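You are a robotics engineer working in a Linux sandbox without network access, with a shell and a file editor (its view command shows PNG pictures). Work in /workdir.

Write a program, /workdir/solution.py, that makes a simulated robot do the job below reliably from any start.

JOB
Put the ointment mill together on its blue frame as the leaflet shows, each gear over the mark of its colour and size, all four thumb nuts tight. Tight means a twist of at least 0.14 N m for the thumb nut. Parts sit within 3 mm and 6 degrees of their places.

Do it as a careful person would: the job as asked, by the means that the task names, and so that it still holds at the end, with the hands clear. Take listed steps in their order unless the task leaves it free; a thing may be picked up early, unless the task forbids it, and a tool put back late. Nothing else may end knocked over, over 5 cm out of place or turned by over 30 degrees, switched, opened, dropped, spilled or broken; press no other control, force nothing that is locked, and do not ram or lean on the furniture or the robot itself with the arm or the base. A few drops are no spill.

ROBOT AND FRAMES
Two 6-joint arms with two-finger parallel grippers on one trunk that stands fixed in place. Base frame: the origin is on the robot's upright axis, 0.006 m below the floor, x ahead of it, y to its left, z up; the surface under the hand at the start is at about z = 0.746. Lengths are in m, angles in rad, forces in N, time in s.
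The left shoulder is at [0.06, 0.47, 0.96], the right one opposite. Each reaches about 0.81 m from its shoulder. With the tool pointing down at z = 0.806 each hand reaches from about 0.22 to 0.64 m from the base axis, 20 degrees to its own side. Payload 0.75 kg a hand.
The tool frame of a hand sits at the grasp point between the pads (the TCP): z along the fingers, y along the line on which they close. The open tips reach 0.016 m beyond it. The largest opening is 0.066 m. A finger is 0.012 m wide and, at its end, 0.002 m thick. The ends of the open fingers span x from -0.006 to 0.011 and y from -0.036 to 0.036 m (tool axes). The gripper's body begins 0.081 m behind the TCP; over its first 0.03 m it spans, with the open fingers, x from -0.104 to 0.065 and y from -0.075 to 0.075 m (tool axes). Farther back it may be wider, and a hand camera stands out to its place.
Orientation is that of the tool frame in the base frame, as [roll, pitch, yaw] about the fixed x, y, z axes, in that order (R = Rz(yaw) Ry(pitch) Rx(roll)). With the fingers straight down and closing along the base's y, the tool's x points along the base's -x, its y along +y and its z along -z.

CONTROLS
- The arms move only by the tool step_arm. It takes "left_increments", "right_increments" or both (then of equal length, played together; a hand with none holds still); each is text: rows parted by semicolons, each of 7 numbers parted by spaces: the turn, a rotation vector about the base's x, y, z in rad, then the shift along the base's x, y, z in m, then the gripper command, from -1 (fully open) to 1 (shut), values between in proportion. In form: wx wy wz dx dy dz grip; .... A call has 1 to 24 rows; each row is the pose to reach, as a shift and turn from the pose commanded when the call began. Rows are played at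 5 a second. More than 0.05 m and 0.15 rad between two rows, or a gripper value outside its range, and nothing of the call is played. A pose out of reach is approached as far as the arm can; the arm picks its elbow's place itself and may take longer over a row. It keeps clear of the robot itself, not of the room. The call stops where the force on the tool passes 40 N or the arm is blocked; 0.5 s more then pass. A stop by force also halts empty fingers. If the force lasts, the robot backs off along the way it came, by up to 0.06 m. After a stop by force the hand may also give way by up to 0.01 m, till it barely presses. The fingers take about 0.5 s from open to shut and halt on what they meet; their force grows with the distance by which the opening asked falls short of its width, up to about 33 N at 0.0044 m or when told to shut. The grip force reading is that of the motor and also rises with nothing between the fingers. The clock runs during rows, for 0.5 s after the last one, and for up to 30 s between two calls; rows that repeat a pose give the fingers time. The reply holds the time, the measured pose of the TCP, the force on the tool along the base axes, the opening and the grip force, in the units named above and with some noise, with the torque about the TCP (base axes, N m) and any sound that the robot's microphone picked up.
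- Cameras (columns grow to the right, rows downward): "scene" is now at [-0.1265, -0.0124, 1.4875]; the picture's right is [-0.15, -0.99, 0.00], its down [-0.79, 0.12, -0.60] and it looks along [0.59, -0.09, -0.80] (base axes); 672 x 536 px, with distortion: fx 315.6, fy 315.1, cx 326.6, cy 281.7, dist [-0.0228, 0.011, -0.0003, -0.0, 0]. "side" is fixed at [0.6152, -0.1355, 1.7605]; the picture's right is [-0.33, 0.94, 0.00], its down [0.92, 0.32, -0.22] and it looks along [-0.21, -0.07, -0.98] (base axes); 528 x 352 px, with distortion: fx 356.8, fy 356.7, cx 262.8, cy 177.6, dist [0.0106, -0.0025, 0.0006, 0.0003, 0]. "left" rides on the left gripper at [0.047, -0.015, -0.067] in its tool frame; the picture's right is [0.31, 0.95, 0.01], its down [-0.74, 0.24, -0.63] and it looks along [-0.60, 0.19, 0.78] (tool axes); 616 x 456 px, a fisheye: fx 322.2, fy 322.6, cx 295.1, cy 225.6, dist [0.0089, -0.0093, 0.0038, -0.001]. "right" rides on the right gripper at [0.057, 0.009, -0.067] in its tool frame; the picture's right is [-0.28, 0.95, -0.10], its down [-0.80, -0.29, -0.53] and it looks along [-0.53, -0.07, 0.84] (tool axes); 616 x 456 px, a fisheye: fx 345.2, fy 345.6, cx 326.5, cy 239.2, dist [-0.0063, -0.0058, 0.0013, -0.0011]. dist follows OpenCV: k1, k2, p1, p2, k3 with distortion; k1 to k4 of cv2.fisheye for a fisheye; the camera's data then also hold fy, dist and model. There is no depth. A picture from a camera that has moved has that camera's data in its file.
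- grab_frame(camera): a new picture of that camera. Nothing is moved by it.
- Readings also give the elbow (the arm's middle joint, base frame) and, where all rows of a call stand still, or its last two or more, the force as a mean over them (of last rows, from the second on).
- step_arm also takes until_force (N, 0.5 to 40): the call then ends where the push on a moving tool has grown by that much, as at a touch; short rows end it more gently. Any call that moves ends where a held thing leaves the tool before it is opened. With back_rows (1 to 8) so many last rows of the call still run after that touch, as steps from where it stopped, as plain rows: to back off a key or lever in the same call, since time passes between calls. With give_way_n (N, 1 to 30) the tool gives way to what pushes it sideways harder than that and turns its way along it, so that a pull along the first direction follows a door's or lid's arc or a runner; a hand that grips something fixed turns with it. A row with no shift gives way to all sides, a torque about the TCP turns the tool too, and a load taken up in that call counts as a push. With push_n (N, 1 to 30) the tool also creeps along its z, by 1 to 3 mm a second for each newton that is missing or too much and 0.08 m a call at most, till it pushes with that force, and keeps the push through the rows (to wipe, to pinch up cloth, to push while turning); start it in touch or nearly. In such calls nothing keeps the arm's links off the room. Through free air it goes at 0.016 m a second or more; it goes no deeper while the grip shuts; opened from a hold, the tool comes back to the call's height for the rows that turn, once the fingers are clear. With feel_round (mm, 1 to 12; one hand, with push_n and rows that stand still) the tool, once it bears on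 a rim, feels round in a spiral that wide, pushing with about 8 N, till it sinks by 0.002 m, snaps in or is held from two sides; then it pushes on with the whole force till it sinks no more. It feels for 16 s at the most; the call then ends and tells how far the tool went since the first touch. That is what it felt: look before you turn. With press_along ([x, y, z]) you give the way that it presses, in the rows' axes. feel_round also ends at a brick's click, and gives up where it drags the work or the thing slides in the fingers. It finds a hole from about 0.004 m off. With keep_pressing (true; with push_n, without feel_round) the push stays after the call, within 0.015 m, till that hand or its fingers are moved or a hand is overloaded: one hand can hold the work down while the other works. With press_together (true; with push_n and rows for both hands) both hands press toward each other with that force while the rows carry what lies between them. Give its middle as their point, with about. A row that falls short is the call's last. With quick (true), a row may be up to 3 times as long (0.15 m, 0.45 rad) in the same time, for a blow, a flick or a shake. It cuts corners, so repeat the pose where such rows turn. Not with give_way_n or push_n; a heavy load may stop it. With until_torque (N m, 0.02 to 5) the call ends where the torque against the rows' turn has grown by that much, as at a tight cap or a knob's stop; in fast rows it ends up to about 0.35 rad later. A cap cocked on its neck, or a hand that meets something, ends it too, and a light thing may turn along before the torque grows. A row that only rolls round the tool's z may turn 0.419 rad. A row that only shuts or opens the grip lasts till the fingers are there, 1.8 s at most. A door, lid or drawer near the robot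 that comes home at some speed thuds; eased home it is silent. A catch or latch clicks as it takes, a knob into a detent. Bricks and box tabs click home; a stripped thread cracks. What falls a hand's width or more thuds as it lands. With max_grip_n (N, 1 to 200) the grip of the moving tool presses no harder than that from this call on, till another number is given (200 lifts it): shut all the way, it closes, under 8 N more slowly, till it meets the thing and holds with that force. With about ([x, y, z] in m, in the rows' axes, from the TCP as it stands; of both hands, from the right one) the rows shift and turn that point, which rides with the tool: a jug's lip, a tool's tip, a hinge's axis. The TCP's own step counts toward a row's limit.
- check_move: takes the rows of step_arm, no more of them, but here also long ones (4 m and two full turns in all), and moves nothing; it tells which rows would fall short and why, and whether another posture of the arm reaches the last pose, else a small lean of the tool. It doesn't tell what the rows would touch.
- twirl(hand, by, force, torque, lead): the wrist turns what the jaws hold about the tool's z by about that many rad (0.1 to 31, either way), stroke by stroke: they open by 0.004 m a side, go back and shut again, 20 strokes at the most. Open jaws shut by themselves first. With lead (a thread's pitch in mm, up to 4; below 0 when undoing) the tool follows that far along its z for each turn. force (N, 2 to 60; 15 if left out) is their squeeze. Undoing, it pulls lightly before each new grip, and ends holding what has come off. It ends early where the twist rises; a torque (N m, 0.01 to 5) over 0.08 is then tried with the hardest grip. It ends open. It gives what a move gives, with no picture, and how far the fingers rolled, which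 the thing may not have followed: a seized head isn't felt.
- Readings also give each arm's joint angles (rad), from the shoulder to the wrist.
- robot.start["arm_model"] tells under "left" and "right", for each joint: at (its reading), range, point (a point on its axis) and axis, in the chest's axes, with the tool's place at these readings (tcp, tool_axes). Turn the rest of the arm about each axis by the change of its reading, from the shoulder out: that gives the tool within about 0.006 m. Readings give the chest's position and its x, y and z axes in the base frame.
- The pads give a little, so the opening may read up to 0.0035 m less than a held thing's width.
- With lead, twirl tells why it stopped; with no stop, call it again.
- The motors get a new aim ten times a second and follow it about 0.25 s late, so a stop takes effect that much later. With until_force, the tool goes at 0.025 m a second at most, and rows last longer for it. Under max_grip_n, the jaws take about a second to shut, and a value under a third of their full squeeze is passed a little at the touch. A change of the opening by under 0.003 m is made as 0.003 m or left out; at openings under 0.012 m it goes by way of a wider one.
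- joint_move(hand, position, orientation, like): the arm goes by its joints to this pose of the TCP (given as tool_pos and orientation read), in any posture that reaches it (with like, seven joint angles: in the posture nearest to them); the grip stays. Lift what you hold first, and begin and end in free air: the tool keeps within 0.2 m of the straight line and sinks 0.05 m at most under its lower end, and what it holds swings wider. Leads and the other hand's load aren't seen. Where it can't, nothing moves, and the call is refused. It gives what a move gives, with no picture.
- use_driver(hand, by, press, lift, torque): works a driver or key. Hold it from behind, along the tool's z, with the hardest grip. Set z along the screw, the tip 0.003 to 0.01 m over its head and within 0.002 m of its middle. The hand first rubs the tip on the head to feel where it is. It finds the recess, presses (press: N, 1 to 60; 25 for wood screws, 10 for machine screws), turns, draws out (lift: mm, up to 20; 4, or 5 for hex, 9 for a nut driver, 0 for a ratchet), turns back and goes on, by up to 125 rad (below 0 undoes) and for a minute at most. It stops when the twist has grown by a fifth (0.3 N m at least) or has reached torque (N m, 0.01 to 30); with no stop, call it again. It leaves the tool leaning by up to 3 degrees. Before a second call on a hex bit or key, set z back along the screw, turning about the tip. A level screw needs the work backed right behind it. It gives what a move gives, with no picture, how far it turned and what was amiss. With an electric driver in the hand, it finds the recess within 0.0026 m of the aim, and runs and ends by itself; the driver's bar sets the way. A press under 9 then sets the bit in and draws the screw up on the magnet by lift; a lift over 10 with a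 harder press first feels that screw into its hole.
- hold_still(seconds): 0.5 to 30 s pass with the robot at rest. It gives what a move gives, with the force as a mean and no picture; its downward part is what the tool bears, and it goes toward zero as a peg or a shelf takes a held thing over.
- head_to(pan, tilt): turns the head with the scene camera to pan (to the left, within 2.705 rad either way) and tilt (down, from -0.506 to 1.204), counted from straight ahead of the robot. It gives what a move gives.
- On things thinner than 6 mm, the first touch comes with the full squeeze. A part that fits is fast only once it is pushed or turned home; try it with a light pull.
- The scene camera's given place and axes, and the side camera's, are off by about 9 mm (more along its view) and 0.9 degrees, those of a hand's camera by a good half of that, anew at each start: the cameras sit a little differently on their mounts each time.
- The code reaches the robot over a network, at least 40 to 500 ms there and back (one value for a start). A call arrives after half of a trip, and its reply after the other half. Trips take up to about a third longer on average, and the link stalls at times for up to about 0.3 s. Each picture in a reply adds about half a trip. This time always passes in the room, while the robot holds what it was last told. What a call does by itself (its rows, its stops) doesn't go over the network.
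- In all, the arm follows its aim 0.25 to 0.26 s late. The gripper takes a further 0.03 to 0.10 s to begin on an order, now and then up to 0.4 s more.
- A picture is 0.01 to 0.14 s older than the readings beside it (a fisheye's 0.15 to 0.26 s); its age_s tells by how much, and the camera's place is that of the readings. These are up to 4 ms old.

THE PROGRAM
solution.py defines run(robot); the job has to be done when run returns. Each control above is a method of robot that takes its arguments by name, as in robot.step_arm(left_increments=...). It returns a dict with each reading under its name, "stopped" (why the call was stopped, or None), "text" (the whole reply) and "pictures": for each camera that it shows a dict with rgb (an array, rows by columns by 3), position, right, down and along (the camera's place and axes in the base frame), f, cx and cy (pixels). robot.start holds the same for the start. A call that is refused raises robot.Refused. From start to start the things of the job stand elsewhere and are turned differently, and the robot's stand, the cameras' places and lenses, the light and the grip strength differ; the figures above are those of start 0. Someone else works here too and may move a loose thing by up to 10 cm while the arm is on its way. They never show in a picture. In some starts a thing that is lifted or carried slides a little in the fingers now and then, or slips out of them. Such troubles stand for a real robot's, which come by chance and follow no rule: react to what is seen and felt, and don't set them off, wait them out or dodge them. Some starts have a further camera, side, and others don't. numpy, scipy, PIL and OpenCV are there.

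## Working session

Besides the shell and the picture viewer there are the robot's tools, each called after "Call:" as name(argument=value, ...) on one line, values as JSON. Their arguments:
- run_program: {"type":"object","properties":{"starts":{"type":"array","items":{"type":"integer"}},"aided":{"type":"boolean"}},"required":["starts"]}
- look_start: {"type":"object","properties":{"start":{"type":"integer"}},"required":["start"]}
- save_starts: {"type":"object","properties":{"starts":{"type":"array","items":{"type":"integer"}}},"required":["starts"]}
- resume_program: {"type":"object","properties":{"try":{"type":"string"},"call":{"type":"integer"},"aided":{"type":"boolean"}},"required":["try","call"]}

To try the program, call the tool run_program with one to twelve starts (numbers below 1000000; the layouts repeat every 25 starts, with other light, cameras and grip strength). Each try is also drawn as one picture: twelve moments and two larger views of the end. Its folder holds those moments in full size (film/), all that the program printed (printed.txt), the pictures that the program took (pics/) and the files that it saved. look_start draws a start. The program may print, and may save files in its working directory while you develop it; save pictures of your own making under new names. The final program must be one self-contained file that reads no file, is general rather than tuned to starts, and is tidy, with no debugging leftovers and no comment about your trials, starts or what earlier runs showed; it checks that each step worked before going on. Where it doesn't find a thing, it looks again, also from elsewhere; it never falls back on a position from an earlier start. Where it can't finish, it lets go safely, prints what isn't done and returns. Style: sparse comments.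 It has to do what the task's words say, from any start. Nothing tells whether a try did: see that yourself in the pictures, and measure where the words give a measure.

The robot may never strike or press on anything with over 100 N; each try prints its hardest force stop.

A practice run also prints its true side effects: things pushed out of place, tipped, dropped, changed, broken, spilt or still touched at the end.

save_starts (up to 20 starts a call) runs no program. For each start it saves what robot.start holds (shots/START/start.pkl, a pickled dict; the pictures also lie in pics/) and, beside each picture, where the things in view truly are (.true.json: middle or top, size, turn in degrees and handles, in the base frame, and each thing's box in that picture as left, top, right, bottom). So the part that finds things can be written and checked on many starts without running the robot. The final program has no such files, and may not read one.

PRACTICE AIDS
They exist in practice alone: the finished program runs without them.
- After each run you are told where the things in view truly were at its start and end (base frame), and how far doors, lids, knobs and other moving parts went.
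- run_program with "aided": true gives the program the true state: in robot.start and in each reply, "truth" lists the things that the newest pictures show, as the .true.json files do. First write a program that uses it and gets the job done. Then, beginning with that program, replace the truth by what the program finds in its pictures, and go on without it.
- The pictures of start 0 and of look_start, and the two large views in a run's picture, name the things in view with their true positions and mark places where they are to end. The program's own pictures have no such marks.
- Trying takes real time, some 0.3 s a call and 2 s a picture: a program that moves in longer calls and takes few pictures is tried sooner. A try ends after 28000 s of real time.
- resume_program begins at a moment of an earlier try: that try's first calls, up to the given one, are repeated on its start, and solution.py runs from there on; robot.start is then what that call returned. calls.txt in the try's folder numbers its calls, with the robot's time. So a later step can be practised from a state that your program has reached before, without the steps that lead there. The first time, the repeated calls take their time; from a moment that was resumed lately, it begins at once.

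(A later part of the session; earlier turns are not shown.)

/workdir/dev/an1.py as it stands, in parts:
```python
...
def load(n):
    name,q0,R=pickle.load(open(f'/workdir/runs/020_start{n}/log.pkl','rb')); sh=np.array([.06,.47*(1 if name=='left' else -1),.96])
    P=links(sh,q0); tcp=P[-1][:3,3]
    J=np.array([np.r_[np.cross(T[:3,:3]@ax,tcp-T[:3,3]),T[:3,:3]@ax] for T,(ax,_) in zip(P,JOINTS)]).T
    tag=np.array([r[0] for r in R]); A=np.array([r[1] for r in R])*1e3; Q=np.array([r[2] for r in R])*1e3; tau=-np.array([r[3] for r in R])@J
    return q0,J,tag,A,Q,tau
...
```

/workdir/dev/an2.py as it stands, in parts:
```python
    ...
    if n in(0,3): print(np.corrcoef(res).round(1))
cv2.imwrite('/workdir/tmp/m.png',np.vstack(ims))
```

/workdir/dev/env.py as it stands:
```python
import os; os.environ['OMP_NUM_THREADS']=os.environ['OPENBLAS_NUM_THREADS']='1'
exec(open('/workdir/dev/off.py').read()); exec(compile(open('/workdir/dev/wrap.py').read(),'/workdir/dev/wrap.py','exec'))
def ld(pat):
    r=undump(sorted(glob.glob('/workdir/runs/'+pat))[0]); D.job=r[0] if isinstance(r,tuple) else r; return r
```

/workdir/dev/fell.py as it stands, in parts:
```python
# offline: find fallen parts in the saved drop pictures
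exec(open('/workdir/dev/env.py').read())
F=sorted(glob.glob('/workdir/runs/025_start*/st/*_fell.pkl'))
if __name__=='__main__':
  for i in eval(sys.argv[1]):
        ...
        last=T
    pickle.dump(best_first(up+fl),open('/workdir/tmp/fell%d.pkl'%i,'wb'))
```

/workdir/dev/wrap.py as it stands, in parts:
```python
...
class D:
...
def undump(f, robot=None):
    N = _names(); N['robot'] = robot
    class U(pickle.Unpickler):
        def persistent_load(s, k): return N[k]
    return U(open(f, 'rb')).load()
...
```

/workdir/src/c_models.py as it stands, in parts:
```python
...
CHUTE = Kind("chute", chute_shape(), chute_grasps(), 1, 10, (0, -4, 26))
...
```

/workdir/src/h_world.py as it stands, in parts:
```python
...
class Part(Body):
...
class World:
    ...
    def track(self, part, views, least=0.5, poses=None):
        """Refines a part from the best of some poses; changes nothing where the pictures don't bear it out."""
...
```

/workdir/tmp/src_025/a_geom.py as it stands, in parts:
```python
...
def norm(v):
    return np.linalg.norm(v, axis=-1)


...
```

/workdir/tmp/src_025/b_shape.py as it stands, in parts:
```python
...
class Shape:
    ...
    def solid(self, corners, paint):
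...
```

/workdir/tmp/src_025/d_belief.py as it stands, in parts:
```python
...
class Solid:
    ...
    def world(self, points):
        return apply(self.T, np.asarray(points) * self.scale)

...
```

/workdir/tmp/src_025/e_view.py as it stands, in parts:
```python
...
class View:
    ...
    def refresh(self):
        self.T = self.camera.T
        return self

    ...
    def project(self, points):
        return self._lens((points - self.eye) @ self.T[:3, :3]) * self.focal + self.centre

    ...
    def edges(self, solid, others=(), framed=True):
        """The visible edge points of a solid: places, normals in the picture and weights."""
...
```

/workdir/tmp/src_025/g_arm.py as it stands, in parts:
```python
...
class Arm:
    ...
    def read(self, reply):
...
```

```bash
cd /workdir; cat > dev/fellv.py <<'E'
exec(open('/workdir/dev/env.py').read())
F=sorted(glob.glob('/workdir/runs/025_start*/st/*_fell.pkl'))
def crop(v,part,bodies,S=330,at=None):
    v.refresh(); m=part.solid().middle if at is None else at; c=v.project(m[None])[0]; r=1.1*part.shape.reach/norm(v.eye-m)*v.focal[0]; sc=S/2/r
    M=np.array([[sc,0,S/2-sc*c[0]],[0,sc,S/2-sc*c[1]]]); im=cv2.warpAffine(v.rgb[:,:,::-1],M,(S,S),flags=cv2.INTER_CUBIC); im=(255*(im/255.)**.7).astype(np.uint8)
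    for p in v.project(v.edges(part.solid(),[b.solid() for b in v.blockers+bodies if b is not part])[0]): cv2.circle(im,tuple(np.rint((M@np.r_[p,1])*8).astype(int).tolist()),7,(255,0,255),-1,cv2.LINE_AA,3)
    return im[::-1,::-1]
if __name__=='__main__':
  rows=[]
  for i in eval(sys.argv[1]):
    job,part,views=undump(F[i]); D.job=job; w=job.world; s,T=pickle.load(open('/workdir/tmp/fell%d.pkl'%i,'rb'))[0]; p=Part(part.kind,w,T)
    tr=[o for v in views for o in pickle.load(open(v.meta['file'][:-4]+'.truth','rb')) if o['name'].endswith(p.name)]; at=min((np.array(o['centre']) for o in tr),key=lambda c:norm(c-p.solid().middle))
    rows.append(np.hstack([crop(v,p,w.bodies,at=at) for v in views[:4]]))
  cv2.imwrite('/workdir/tmp/m.png',np.vstack(rows))
E
python3 dev/fellv.py "[0,12,17,4,11]"
```

```text
(no output)
```

View /workdir/tmp/m.png

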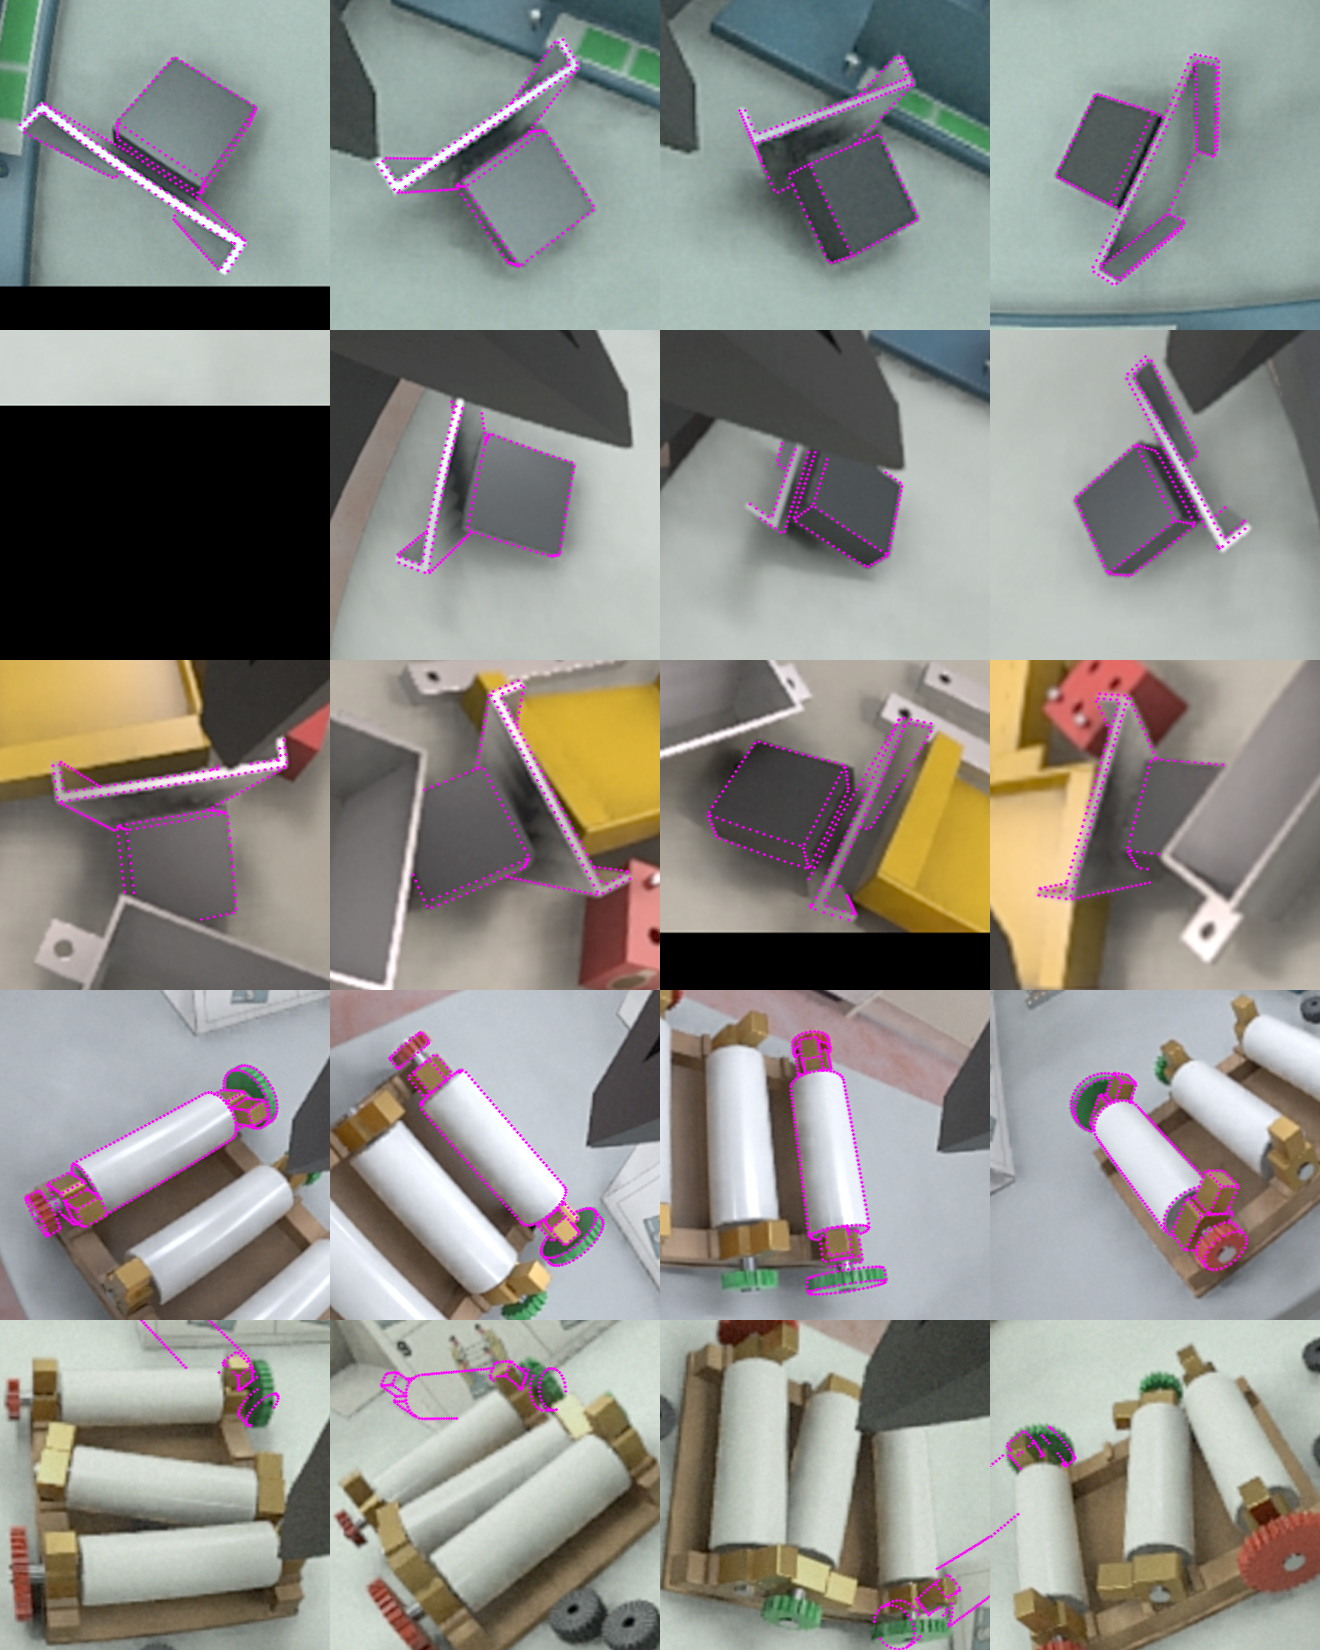

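```bash
cd /workdir; cat > tmp/t3.py <<'E'
__name__='x'; exec(open('/workdir/dev/fellv.py').read())
def chute_states(runs):
    out=[]
    for run in runs:
        for l in open('/workdir/runs/%s/log.txt'%run):
            if '=track chute' in l and int(l.split()[0])>130 and float(l.split()[4])>0:
                out.append('%s/st/%04d_track.pkl'%(run,int(l.split()[0])))
    return list(dict.fromkeys(out))
if len(sys.argv)>1:
  ims=[]
  for f in chute_states(sys.argv[1:]):
    job,a,k=ld(f); part,views=a[:2]
    if part.kind is not CHUTE: continue
    job.world.track(*a,**k)
    ims+=[crop(v,part,job.world.bodies,400) for v in views]
  ims=(ims[:5]+ims[-2:]+ims)[:8]
  cv2.imwrite('/workdir/tmp/m.png',np.vstack([np.hstack(ims[:4]),np.hstack(ims[4:])]))
E
python3 tmp/t3.py 024_start19 | cut -c1-120
```

```text
   0     0 =track chute 0.50 ['0.54/82', 'p1.00'] moved [ 0.8  0.2 -0.  -0.   0.   0.1] 
   0     0 =track chute 0.00 ['0.19/579', 'p0.12'] moved [ 0. -0.  0. -0.  0. -0.] 
   0     0 =track chute 0.00 ['0.16/495', 'p0.50'] moved [ 0. -0.  0.  0. -0. -0.] 
   0     0 =track chute 0.46 ['0.50/67', 'p1.00'] moved [-0.   0.1  0.  -0.   0.   0.2] 
   0     0 =track chute 0.54 ['0.59/72', 'p1.00'] moved [ 0.1  0.2 -0.   0.  -0.   0.1] 
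   0     0 =track chute 0.74 ['0.81/59'] moved [-0.6 -0.1 -1.2 -0.2  0.6  0. ] 
   0     0 =track chute 0.72 ['0.75/159'] moved [-0.3 -0.2  0.8 -0.3  0.6  0.2] 
   0     0 =track chute 0.72 ['0.75/148'] moved [ 0.4 -0.2  0.1 -0.2 -0.3  0. ] 
   0     0 =track chute 0.67 ['0.71/133'] moved [-0.8 -1.4  1.1 -1.4  0.5 -0.4] 
   0     0 =track chute 0.73 ['0.76/188'] moved [-0.4 -0.1  0.8 -0.4  0.7 -1. ] 
   0     0 =track chute 0.72 ['0.73/297'] moved [-0.1  0.1  0.2  0.1 -0.   0.1] 
```

View /workdir/tmp/m.png

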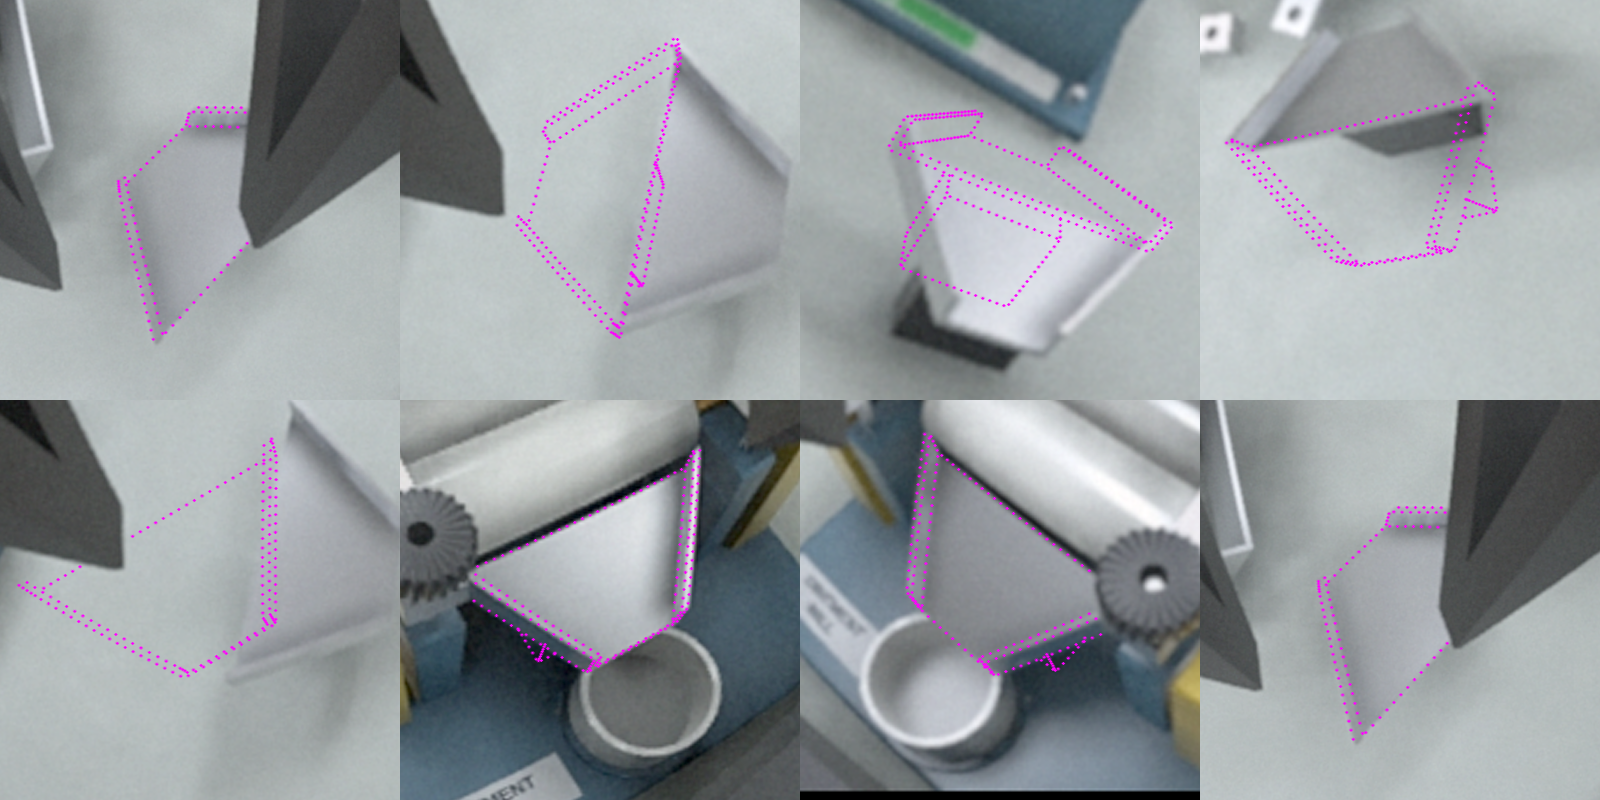

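```bash
cd /workdir; wc -l src/*.py; cat src/a_geom.py src/c_models.py
```

```text
   110 src/a_geom.py
   157 src/b_shape.py
   256 src/c_models.py
   159 src/d_belief.py
   158 src/e_view.py
   161 src/f_fit.py
   306 src/g_arm.py
   171 src/h_world.py
   293 src/i_plan.py
   169 src/j_work.py
   217 src/k_hand.py
   208 src/l_job.py
  2365 total
"""Assembles the ointment mill: fits 3D models of the parts to the pictures and steers each part home by sight."""
import contextlib
import copy
import itertools
from collections import namedtuple

import cv2
import numpy as np
from scipy.spatial import ConvexHull
from scipy.spatial.transform import Rotation

MM = 0.001
DEG = np.pi / 180
EX, EY, EZ = np.eye(3)
HANDS = ("left", "right")
OTHER = {"left": "right", "right": "left"}


class Trouble(Exception):
    """A step did not work."""


# ---------------------------------------------------------------- poses

def norm(v):
    return np.linalg.norm(v, axis=-1)


def unit(v):
    v = np.asarray(v, float)
    return v / np.maximum(norm(v), 1e-12)[..., None]


def capped(v, length):
    return v * min(1.0, length / max(norm(v), 1e-12))


def wrap(angle):
    return (angle + np.pi) % (2 * np.pi) - np.pi


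def rot(vector):
    return cv2.Rodrigues(np.asarray(vector, float))[0]


def rotvec(R):
    return Rotation.from_matrix(R[:3, :3]).as_rotvec()


def pose(p=(0, 0, 0), R=None):
    T = np.eye(4)
    T[:3, 3] = p
    if R is not None:
        T[:3, :3] = R
    return T


def flat_pose(x, y, z, yaw):
    return pose((x, y, z), rot(EZ * yaw))


def inv(T):
    return pose(-T[:3, :3].T @ T[:3, 3], T[:3, :3].T)


def apply(T, points):
    return np.asarray(points, float) @ T[:3, :3].T + T[:3, 3]


def shifted(T, d):
    return pose(T[:3, 3] + d, T[:3, :3])


def nudged(T, step):
    return pose(T[:3, 3] + step[:3], rot(step[3:]) @ T[:3, :3])


def turned(T, vector, point):
    R = rot(vector)
    return pose(point + R @ (T[:3, 3] - point), R @ T[:3, :3])


def gap(A, B):
    """The shift and turn that take pose B to pose A."""
    return np.r_[A[:3, 3] - B[:3, 3], rotvec(A[:3, :3] @ B[:3, :3].T)]


def line(A, B, spacing):
    """Poses from A, which is left out, to B."""
    step = gap(B, A)
    count = int(max(norm(step[:3]) / spacing, norm(step[3:]) / 0.1)) + 1
    return [nudged(A, step * (i + 1) / count) for i in range(count)]


def yaw_of(T):
    return np.arctan2(T[1, 0] - T[0, 1], T[0, 0] + T[1, 1])


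def tilt_of(T):
    return np.arccos(np.clip(T[2, 2], -1, 1))


def swing(a, b):
    """The shortest turn from direction a to direction b."""
    axis = np.cross(a, b)
    if norm(axis) < 1e-9:
        return np.zeros(3) if a @ b > 0 else np.pi * unit(np.cross(a, np.eye(3)[np.argmin(abs(a))]))
    return unit(axis) * np.arctan2(norm(axis), a @ b)


# ---------------------------------------------------------------- the kit (mm; x right, y to the rear, z up)

def frame_shape():
    s = Shape(4.0)
    s.box((-102, 102), (-119, 119), (0, 12), "blue", 1.2)
    s.box((-53.5, 53.5), (89, 108.7), (12, 57.7), "blue", 0.9)
    teeth = ((-47, -17.6), (5.6, 19.4), (42.6, 56.4), (79.6, 108.7))
    for side in (-1, 1):
        xs = (53.5 * side, 70.2 * side)
        s.box(xs, (-47, 108.7), (12, 70), "blue", 0.9)
        for i, (a, b) in enumerate(teeth):
            s.prism(xs, [(a, 70), (b, 70), (a, 86), (b, 86), (a + 2 * (i > 0), 88.1), (b - 2 * (i < 3), 88.1)],
                    "blue", 0.9)
        for end in (-1, 1):
            s.drum((62 * side, 31 + 69 * end, 88), (62 * side, 31 + 69 * end, 134), 2.9, "steel", 0.8)
            s.drum((87 * side, 31 + 74 * end, 12), (87 * side, 31 + 74 * end, 22), 3, "steel", 0.8)
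        s.drum((12 * side, -43, 12), (12 * side, -43, 22), 3, "steel", 0.8)
        s.patch((73.8 * side, 96.3 * side), (-34.3, 96.1), 12.2)
    for side, y, half in ((1, -6, 12), (1, 31, 20.8), (-1, 31, 11), (-1, 68, 22)):
        s.patch((76.2 * side, 93.9 * side), (y - half, y + half), 12.2)
    s.patch((-97.3, -34.8), (-107.6, -87.1), 12.2)
    s.ring((0, -87.4, 16.6), EZ, 26.4)
    s.ring((0, -87.4, 16.6), EZ, 28.8, 0.5)
    return s.finish()


def roller_shape(red, green):
    s = Shape()
    s.drum((-52.2, 0, 0), (52.2, 0, 0), 18.1, "white", 1.8)
    for side, radius, paint in ((-1, red, "red"), (1, green, "green")):
        s.box((54.3 * side, 69.9 * side), (-10.9, 10.9), (-12.2, 12.2), "brass", 0.3)
        s.box((54.6 * side, 69.7 * side), (-5.9, 5.9), (12.2, 30), "brass", 0.3)
        if radius:
            s.drum((78 * side, 0, 0), (86 * side, 0, 0), radius, paint, weight=0.5)
    return s.finish()


def cradle_shape():
    s = Shape(5.0)
    s.box((-72, 72), (-90, 90), (0, 6), "brass")
    for side in (-1, 1):
        s.box((54 * side, 70 * side), (-88, 88), (6, 24), "brass")
    return s.finish(2)


def bar_shape():
    s = Shape()
    s.box((-9, 9), (-80, 80), (0, 11.9), "steel", 0.3)
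    s.drum((0, 18.5, 11.9), (0, 18.5, 21), 2.6, "steel", 0.8)
    for y in (-69, 69):
        s.ring((0, y, 11.9), EZ, 3.2, 1.5)
    return s.finish(2)


def guard_shape():
    s = Shape(4.0)
    s.box((7.8, 11), (-66, 66), (0, 98), "yellow", 1)
    s.box((-11, 11), (-82, 82), (98, 101), "yellow", 1)
    for end in (-1, 1):
        s.box((-11, 11), (66 * end, 82 * end), (0, 98), "yellow", 1)
    s.box((3.2, 8.8), (-21.7, 21.7), (101, 121), "yellow", 1)
    return s.finish(2)


def hopper_shape():
    s = Shape()
    corners = ((1, 1), (1, -1), (-1, -1), (-1, 1))
    for i in range(4):
        s.block([(a * (x - wall), b * (y - wall), z) for a, b in (corners[i], corners[i - 1])
                 for x, y, z in ((44, 8.1, 0), (50, 23, 42)) for wall in (0, 2.1)], "steel")
    for side in (-1, 1):
        s.box((46.2 * side, 71 * side), (-9.8, 9.8), (18.2, 21.5), "steel")
        s.ring((62 * side, 0, 21.5), EZ, 3.6)
    return s.finish(2)


def chute_shape():
    s = Shape()
    s.box((-21.9, 21.9), (-8.8, 8.8), (0, 42.5), "black", 0.5)
    ends = ((18.6, -28, 41), (48.6, 16, 61.3))
    s.block([(side * x, y, z - d) for x, y, z in ends for side in (-1, 1) for d in (0, 3.3)], "steel")
    for side in (-1, 1):
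        s.block([(side * (x - w), y, z + d) for x, y, z in ends for w in (0, 2.6) for d in (0, 11.9)], "steel")
    return s.finish()


def pot_shape():
    s = Shape()
    s.drum((0, 0, 0), (0, 0, 32.1), 25, "steel")
    s.ring((0, 0, 32.1), EZ, 22.2)
    return s.finish(99)


def nut_shape():
    s = Shape(2.0)
    s.drum((0, 0, 5), (0, 0, 16.2), 13, "black", 2.2)
    s.drum((0, 0, 0), (0, 0, 5), 7.4, "black", rims=(True, False))
    s.ring((0, 0, 16.2), EZ, 2.9)
    s.ring((0, 0, 0), -EZ, 2.9)
    return s.finish(99)


# ---------------------------------------------------------------- the hand (mm, tool axes)

WEDGE = np.array([(-1.5, 0, 15.7), (8.4, 0, 15.7), (8.4, 1.6, 15.7), (-1.5, 1.6, 15.7),
                  (-14.3, 3.4, -21.6), (16, 3.4, -21.6), (16, 17.5, -21.6), (-14.3, 17.5, -21.6)])


def finger_shape(side):
    s = Shape(1.5, creases=0.0)
    knee = [(x, y, -44) for x in (-22, 22) for y in (5.3, 27)]
    root = [(x, y, z) for x, z in ((-24, -50), (30, -49), (34, -58), (-24, -81), (28, -81)) for y in (5.3, 34)]
    for corners in (WEDGE, np.vstack([WEDGE[4:], knee]), np.vstack([knee, root])):
        s.block(corners * [1, side, 1], "black")
    s.finish()
    s.weight = s.weight * (s.centre[:, 2] > -20 * MM)
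    return s


def palm_shape():
    s = Shape(8.0)
    s.box((-32, 32), (-75, 75), (-108, -81), "black")
    s.box((-106, -32), (-26, 26), (-142, -93), "black")
    s.box((32, 70), (-30, 30), (-100, -62), "black")
    s.box((-35, 35), (-35, 35), (-230, -108), "black")
    return s.finish()


def link_shape():
    s = Shape(20.0)
    s.box((-32, 32), (-32, 32), (-320, 0), "black")
    return s.finish()


def stand_shape():
    s = Shape(200.0)
    s.box((0, 172), (-560, 560), (740, 835), "black")
    return s.finish()


TIP = WEDGE[:2].mean(0) * MM
FINGERS = {side: finger_shape(side) for side in (-1, 1)}
PALM, LINK, STAND = palm_shape(), link_shape(), stand_shape()


# ---------------------------------------------------------------- how each part is held and where it goes

Grasp = namedtuple("Grasp", "R point back width play cost endwise", defaults=[False])
LEANS = range(-56, 57, 8)


class Kind:
    """A sort of part. It fits its place in `turns` attitudes, meets it `entry` above it and comes in by `gate`."""

    def __init__(self, name, shape, holds, turns=1, entry=0.0, gate=(0, 0, 0), weight=1.0):
        self.name, self.shape, self.grasps, self.turns, self.weight = name, shape, list(holds), turns, weight
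        self.entry, self.gate = entry * MM, np.array(gate) * MM
        self.symmetries = [flat_pose(0, 0, 0, 2 * np.pi * i / turns) for i in range(turns)]
        self.attitudes, self.rescues = [np.eye(3)], []

    def topples(self, falls, *holds):
        """Notes how it can lie when fallen over (by how many degrees, toward which side) and how it is held then."""
        self.attitudes += [rot(rot(EZ * side * DEG) @ EY * tilt * DEG) for tilt, side in sorted(falls)]
        self.rescues = list(itertools.chain(*holds))


def grasps(point, across, into, width, play, leans, cost=0.0, tip=TIP):
    """Holds with the fingertips down to `point`, closing along `across` and leaning about that line."""
    for lean, flip in itertools.product(np.array(leans) * DEG, (1, -1)):
        y, z = flip * across, rot(across * lean) @ into
        R = np.c_[np.cross(y, z), y, z]
        yield Grasp(R, np.array(point) * MM, R @ tip + into * 5 * MM * abs(np.sin(lean)), width * MM, play * MM, cost)


def all_round(centre, across, depth, width, play, cost=0.0):
    """Holds from every side, closing along `across`, with the fingertips `depth` past the centre."""
    for angle in np.arange(0, 360, 15) * DEG:
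        into = rot(across * angle) @ unit(np.cross(across, EZ if abs(across[2]) < 0.5 else EX))
        for grasp in grasps(centre + depth * into, across, into, width, play, [0], cost):
            yield grasp._replace(endwise=True)


def diameters(height, depth, width, play):
    return [all_round(EZ * height, rot(EZ * yaw * DEG) @ EX, depth, width, play) for yaw in range(0, 180, 20)]


def roller_grasps(places=(-15, 0, 15), rolls=range(-42, 43, 7)):
    for x, roll in itertools.product(places, rolls):
        R = rot(EX * roll * DEG)
        yield from grasps(x * EX - 7 * R[:, 2], R[:, 1], -R[:, 2], 36.2, 9, range(-40, 41, 10), abs(x) / 30)


def round_grasps(height, width, play, tip):
    for yaw in range(0, 180, 20):
        yield from grasps(EZ * height, rot(EZ * yaw * DEG) @ EX, -EZ, width, play, range(-40, 41, 10), tip=tip)


def chute_grasps():
    for side, along in itertools.product((-1, 1), (0.35, 0.5, 0.65)):
        point, across = (side * (17.3 + 30 * along), -28 + 44 * along, 44.1 + 20.3 * along), unit((44, -30 * side, 0))
        into = unit(np.cross((30 * side, 44, 20.3), across))
        yield from grasps(point, across, into, 2.2, 11, range(-50, 51, 10), 2 * (0.65 - along))


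def stud_grasps():
    """Holds on the two front studs that leave room for the other hand."""
    for side, yaw, lean in itertools.product((-1, 1), range(0, 180, 15), LEANS):
        across, depth = rot(EZ * yaw * DEG) @ EY, min(0.026, 0.03 * np.cos(lean * DEG))
        for grasp in grasps((62 * side, -38, 119), across, -EZ, 5.8, 26, [lean], abs(across[0]), TIP - depth * EZ):
            if (side * (PALM.corners @ grasp.R[0] + grasp.point[0] - grasp.back[0])).min() > 0.028:
                yield grasp


def line_grasps(points, across, width, play, costs):
    return [grasp for point, cost in zip(points, costs)
            for grasp in grasps(point, across, -EZ, width, play, LEANS, cost)]


def roller_kind(name, red, green):
    kind = Kind(name, roller_shape(red, green), roller_grasps(), 1, 24, (0, 0, 38), 13.0)
    kind.topples(itertools.product((25, 50, 85, 115), (-90, 90)), roller_grasps([0], range(50, 311, 10)))
    return kind


FRAME = Kind("frame", frame_shape(), stud_grasps())
DRIVE = roller_kind("drive roller", 12.9, 22.7)
FEED = roller_kind("feed roller", 24.2, 0)
OUTLET = roller_kind("outlet roller", 0, 14.2)
POT = Kind("pot", pot_shape(), round_grasps(15, 50, 16, TIP), 18, 5, (0, -3, 20))
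CHUTE = Kind("chute", chute_shape(), chute_grasps(), 1, 10, (0, -4, 26))
GUARD = Kind("guard", guard_shape(), line_grasps([(6, 0, 104)], EX, 5.6, 20, [0]), 1, 10, (12, 0, 26))
BAR = Kind("clamp bar", bar_shape(), line_grasps([(0, y, 2.5) for y in (0, -20, 20)], EX, 18, 12, (0, 1, 1)), 1, 22,
           (0, 0, 38))
NUT = Kind("thumb nut", nut_shape(), round_grasps(3, 26, 14, TIP * EZ), 18, 3.7, (0, 0, 19))
HOPPER = Kind("hopper", hopper_shape(), line_grasps([(0, 0, 27)], EY, 46, 18, [0]), 2, 9, (0, 0, 32))
POT.topples([(90, 0), (180, 0)], *diameters(16, 6, 50, 16))
NUT.topples([(45, 0), (90, 0), (180, 0)], *diameters(10.4, 2, 26, 14))
BAR.topples([(45, 0), (45, 180), (90, 0), (90, 180), (175, -90)], all_round((0, 0, 6), EZ, 0, 11.9, 10))
GUARD.topples([(90, 0), (90, 180)], all_round((6, 0, 112), EY, 2, 43.4, 12))
HOPPER.topples([(70, -90), (70, 90), (180, 90)],
               *(all_round((47.8 * side, 0, 35), unit((7, 0, -side)), 4, 2.1, 12) for side in (-1, 1)))
CHUTE.topples([(63, -90), (80, -30), (80, -150), (83, 90), (155, -90)], all_round((0, 0, 22), EX, 5, 43.8, 14),
              all_round((0, 0, 20), EY, 5, 17.6, 14), all_round((0, 11, 57.4), unit((0, -20.3, 44)), 3, 3, 10, 1))
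ROLLERS = (DRIVE, FEED, OUTLET)
CRADLE, CRADLE_HEIGHT = cradle_shape(), 36 * MM
THREAD, PITCH, TIGHT = 6.3 * MM, 1.0 * MM, 0.205

# The leaflet's steps: a part, and where it is set on the frame (x, y, z in mm, turn in degrees).
STEPS = [(DRIVE, (0, 31, 82, 0)), (FEED, (0, 68, 82, 0)), (OUTLET, (0, -6, 82, 0)),
         (POT, (0, -87.4, 12, 0)), (CHUTE, (0, -43, 12, 0)),
         (GUARD, (-87, 31, 12, 180)), (GUARD, (87, 31, 12, 0)),
         (BAR, (-62, 31, 112, 0)), (BAR, (62, 31, 112, 0)),
         *[(NUT, (x, y, 130.3, 0)) for y in (100, -38) for x in (62, -62)],
         (HOPPER, (0, 49.5, 105.7, 0))]
```

```bash
cd /workdir; cat src/h_world.py
```

```text
# ---------------------------------------------------------------- the things on the table

WORKSPACE = ((0.2, 0.76), (-0.66, 0.46))
KIT = (GUARD, DRIVE, FEED, OUTLET, CHUTE, NUT, HOPPER, POT, BAR)
FLIP = pose(R=rot(EZ * np.pi))


class Part(Body):
    def __init__(self, kind, world, T):
        super().__init__(kind.name, kind.shape, world.table, inv(world.table.T) @ T, world.scale)
        self.kind, self.seat, self.tight, self.carry, self.origin = kind, None, False, None, None

    def twins(self):
        """Its pose, and the one that it may be mistaken for."""
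        return [self.T, self.T @ FLIP][:1 + (self.shape.folds == 2 > self.kind.turns)]


class Lost(Trouble):
    """A part is not where it was thought to be."""

    def __init__(self, part):
        super().__init__(f"the {part.name} is not where it was")
        self.part = part


class World:
    """Where the table, the frame and the parts are believed to be."""

    def __init__(self):
        self.belief = Belief()
        self.table, self.scale = Node(None, pose((0.45, 0, 0.74))), Numbers([0.96])
        self.belief.start(self.table.offset, [0, 0, 8 * MM, 0, 0, 0])
        self.belief.start(self.scale, [0.03])
        self.frame, self.cradle, self.cradle_home, self.parts = None, None, None, []
        self.rear, self.sides, self.overview = WORKSPACE[0][1], WORKSPACE[1], None

    @property
    def size(self):
        return self.scale.value[0]

    @property
    def height(self):
        return self.table.T[2, 3]

    @property
    def bodies(self):
        return [body for body in (self.frame, self.cradle) if body] + self.parts

    def solids(self, *left_out):
        return [body.solid() for body in self.bodies if body not in left_out]

    @property
    def mill(self):
        return [self.frame] + [part for part in self.parts if part.seat]

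    def loose(self, *kinds):
        return [part for part in self.parts if part.kind in kinds and not part.seat]

    def seat_pose(self, seat, frame=None):
        return (self.frame.T if frame is None else frame) @ flat_pose(*np.array(seat[:3]) * MM * self.size, seat[3] * DEG)

    def occupant(self, seat):
        return next((part for part in self.parts if part.seat == seat), None)

    def place(self, part, seat, T):
        """Of the poses in which a part fits its seat, the one most like T."""
        seated, arc = self.seat_pose(seat), 2 * np.pi / part.kind.turns
        turn = np.round(wrap(yaw_of(T) - yaw_of(seated)) / arc) * arc
        return Node(self.frame, inv(self.frame.T) @ seated @ flat_pose(0, 0, -THREAD * self.size * part.tight, turn))

    def rest(self, kind, attitude, lift=0.0):
        """The pose of a part that lies on the table in this attitude, about the base's axis."""
        corners = kind.shape.corners @ attitude.T * self.size
        middle = (corners.min(0) + corners.max(0)) / 2
        return pose((-middle[0], -middle[1], self.height + lift - corners[:, 2].min()), attitude)

    def stands(self, part):
        """Whether the part is taken to stand squarely on the table."""
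        return part.parent is self.table and tilt_of(part.T) < 0.1 * DEG and part.T[2, 3] < self.height + 5 * MM

    def doubt(self, part, shift, turn, afresh=True):
        """Lets a part be off by about this much, in the ways in which it can move."""
        rise, tilt = (0.2 * MM, 0) if self.stands(part) else (np.clip(2 * MM, shift / 2, shift), turn)
        if afresh:
            self.belief.drop(part.offset)
        self.belief.loosen(part.offset, np.kron(np.eye(2), part.T[:3, :3].T) * [shift, shift, rise, tilt, tilt, turn])

    def judge(self, part, views):
        """Fits the part to the views and tells how well it agrees with them, from 0 to 1."""
        share, amount = fit(self.belief, [(view, part) for view in views], self.bodies)
        colours = paint_share(views, part, self.bodies) if part.parent is self.table else 1.0
        return share * amount / (amount + 6) * min(1.0, colours / 0.65)

    def track(self, part, views, least=0.5, poses=None):
        """Refines a part from the best of some poses; changes nothing where the pictures don't bear it out."""
        before, best, after = self.belief.snapshot(), least, None
        for T in poses or [part.T]:
            part.hang(part.parent, T)
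            score = self.judge(part, views)
            if score > best:
                best, after = score, self.belief.snapshot()
            self.belief.restore(before)
        self.belief.restore(after or before)
        return best if after else 0.0

    def best_views(self, part, views, count=4):
        solid = part.solid()
        worth = [view.refresh().edges(solid, self.solids(part) + [b.solid() for b in view.blockers])[2].sum()
                 / norm(view.eye - solid.middle) for view in views]
        return [views[i] for i in np.argsort(worth)[::-1][:count]]

    def trial(self, kind, T, views, shift, turn):
        """The score and the pose of a part that is fitted from T on; the belief stays as it is."""
        part, before = Part(kind, self, T), self.belief.snapshot()
        self.doubt(part, shift, turn)
        result = self.track(part, self.best_views(part, views), 0.3, part.twins()), part.T
        self.belief.restore(before)
        return result

    def upright_trials(self, kind, views, region, count):
        rest, trials = pose(EZ * (self.height + CRADLE_HEIGHT * self.size * (kind in ROLLERS))), []
        for _, T in scan(views, Part(kind, self, rest), rest, region, self.bodies)[:10 + 6 * count]:
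            if len(trials) < 3 + 2 * count or sum(score > 0.62 for score, _ in trials) < count:
                trials.append(self.trial(kind, T, views, 5 * MM, 3 * DEG))
        return trials

    def fallen_trials(self, kind, views, region):
        """Trials in every attitude, on the table or on top of something."""
        rests = [self.rest(kind, attitude, lift) for attitude in kind.attitudes for lift in (0, 0.012, 0.024)]
        peaks = [peak for rest in rests for peak in scan(views, Part(kind, self, rest), rest, region, self.bodies)[:4]]
        trials = best_first(peaks)[:24]
        for keep, shift, turn in ((8, 6 * MM, 8 * DEG), (5, 3 * MM, 6 * DEG), (5, 2 * MM, 3 * DEG)):
            trials = best_first([self.trial(kind, T, views, shift, turn) for _, T in trials])[:keep]
        return [(score - 0.04, T) for score, T in trials]

    def find(self, kind, views, region=WORKSPACE, count=1, fallen=False):
        """Looks for parts of one kind and adds those that it finds."""
        trials, found = self.upright_trials(kind, views, region, count), []
        for score, T in best_first(trials + (self.fallen_trials(kind, views, region) if fallen else [])):
            part = Part(kind, self, T)
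            inside = part.solid().world(part.shape.inside)
            if score > 0.52 and len(found) < count and all(s.distance(inside, MM) > 0 for s in self.solids(self.cradle)):
                self.parts.append(part)
                found.append(part)
        return found

    def forget(self, part):
        self.parts.remove(part)
        self.belief.drop(part.offset)

    def bound(self, overview):
        """Notes the stretch of table that the kit takes up, and the cradle under the rollers."""
        middles = np.array([body.solid().middle for body in self.bodies])
        ends = [body.solid().world(body.shape.corners)[:, 0].max() for body in [self.frame] + self.loose(*ROLLERS)]
        self.rear = max(*ends, middles[:, 0].max() + 0.03) + 0.01
        self.sides, self.overview = (middles[:, 1].min(), middles[:, 1].max() + 0.05), overview
        rollers = self.loose(*ROLLERS)
        x, y = np.mean([roller.T[:2, 3] for roller in rollers], 0)
        self.cradle_home = flat_pose(x, y, self.height, yaw_of(rollers[0].T))
        self.cradle = Body("cradle", CRADLE, self.table, inv(self.table.T) @ self.cradle_home, self.scale)
        for roller in rollers:
            roller.hang(self.cradle, roller.T)

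    def is_bare(self, solid):
        """Whether the first look around showed nothing but table top under the solid and beside it."""
        points = solid.world(solid.shape.middle + (solid.shape.half + 0.012) * np.c_[OFFSETS, 0 * OFFSETS[:, 0]][::12])
        points[:, 2] = self.height
        view = self.overview.refresh()
        return view.paints[(PAINTS.index("steel"), *view.cell(view.project(points)))].mean() > 0.9
```

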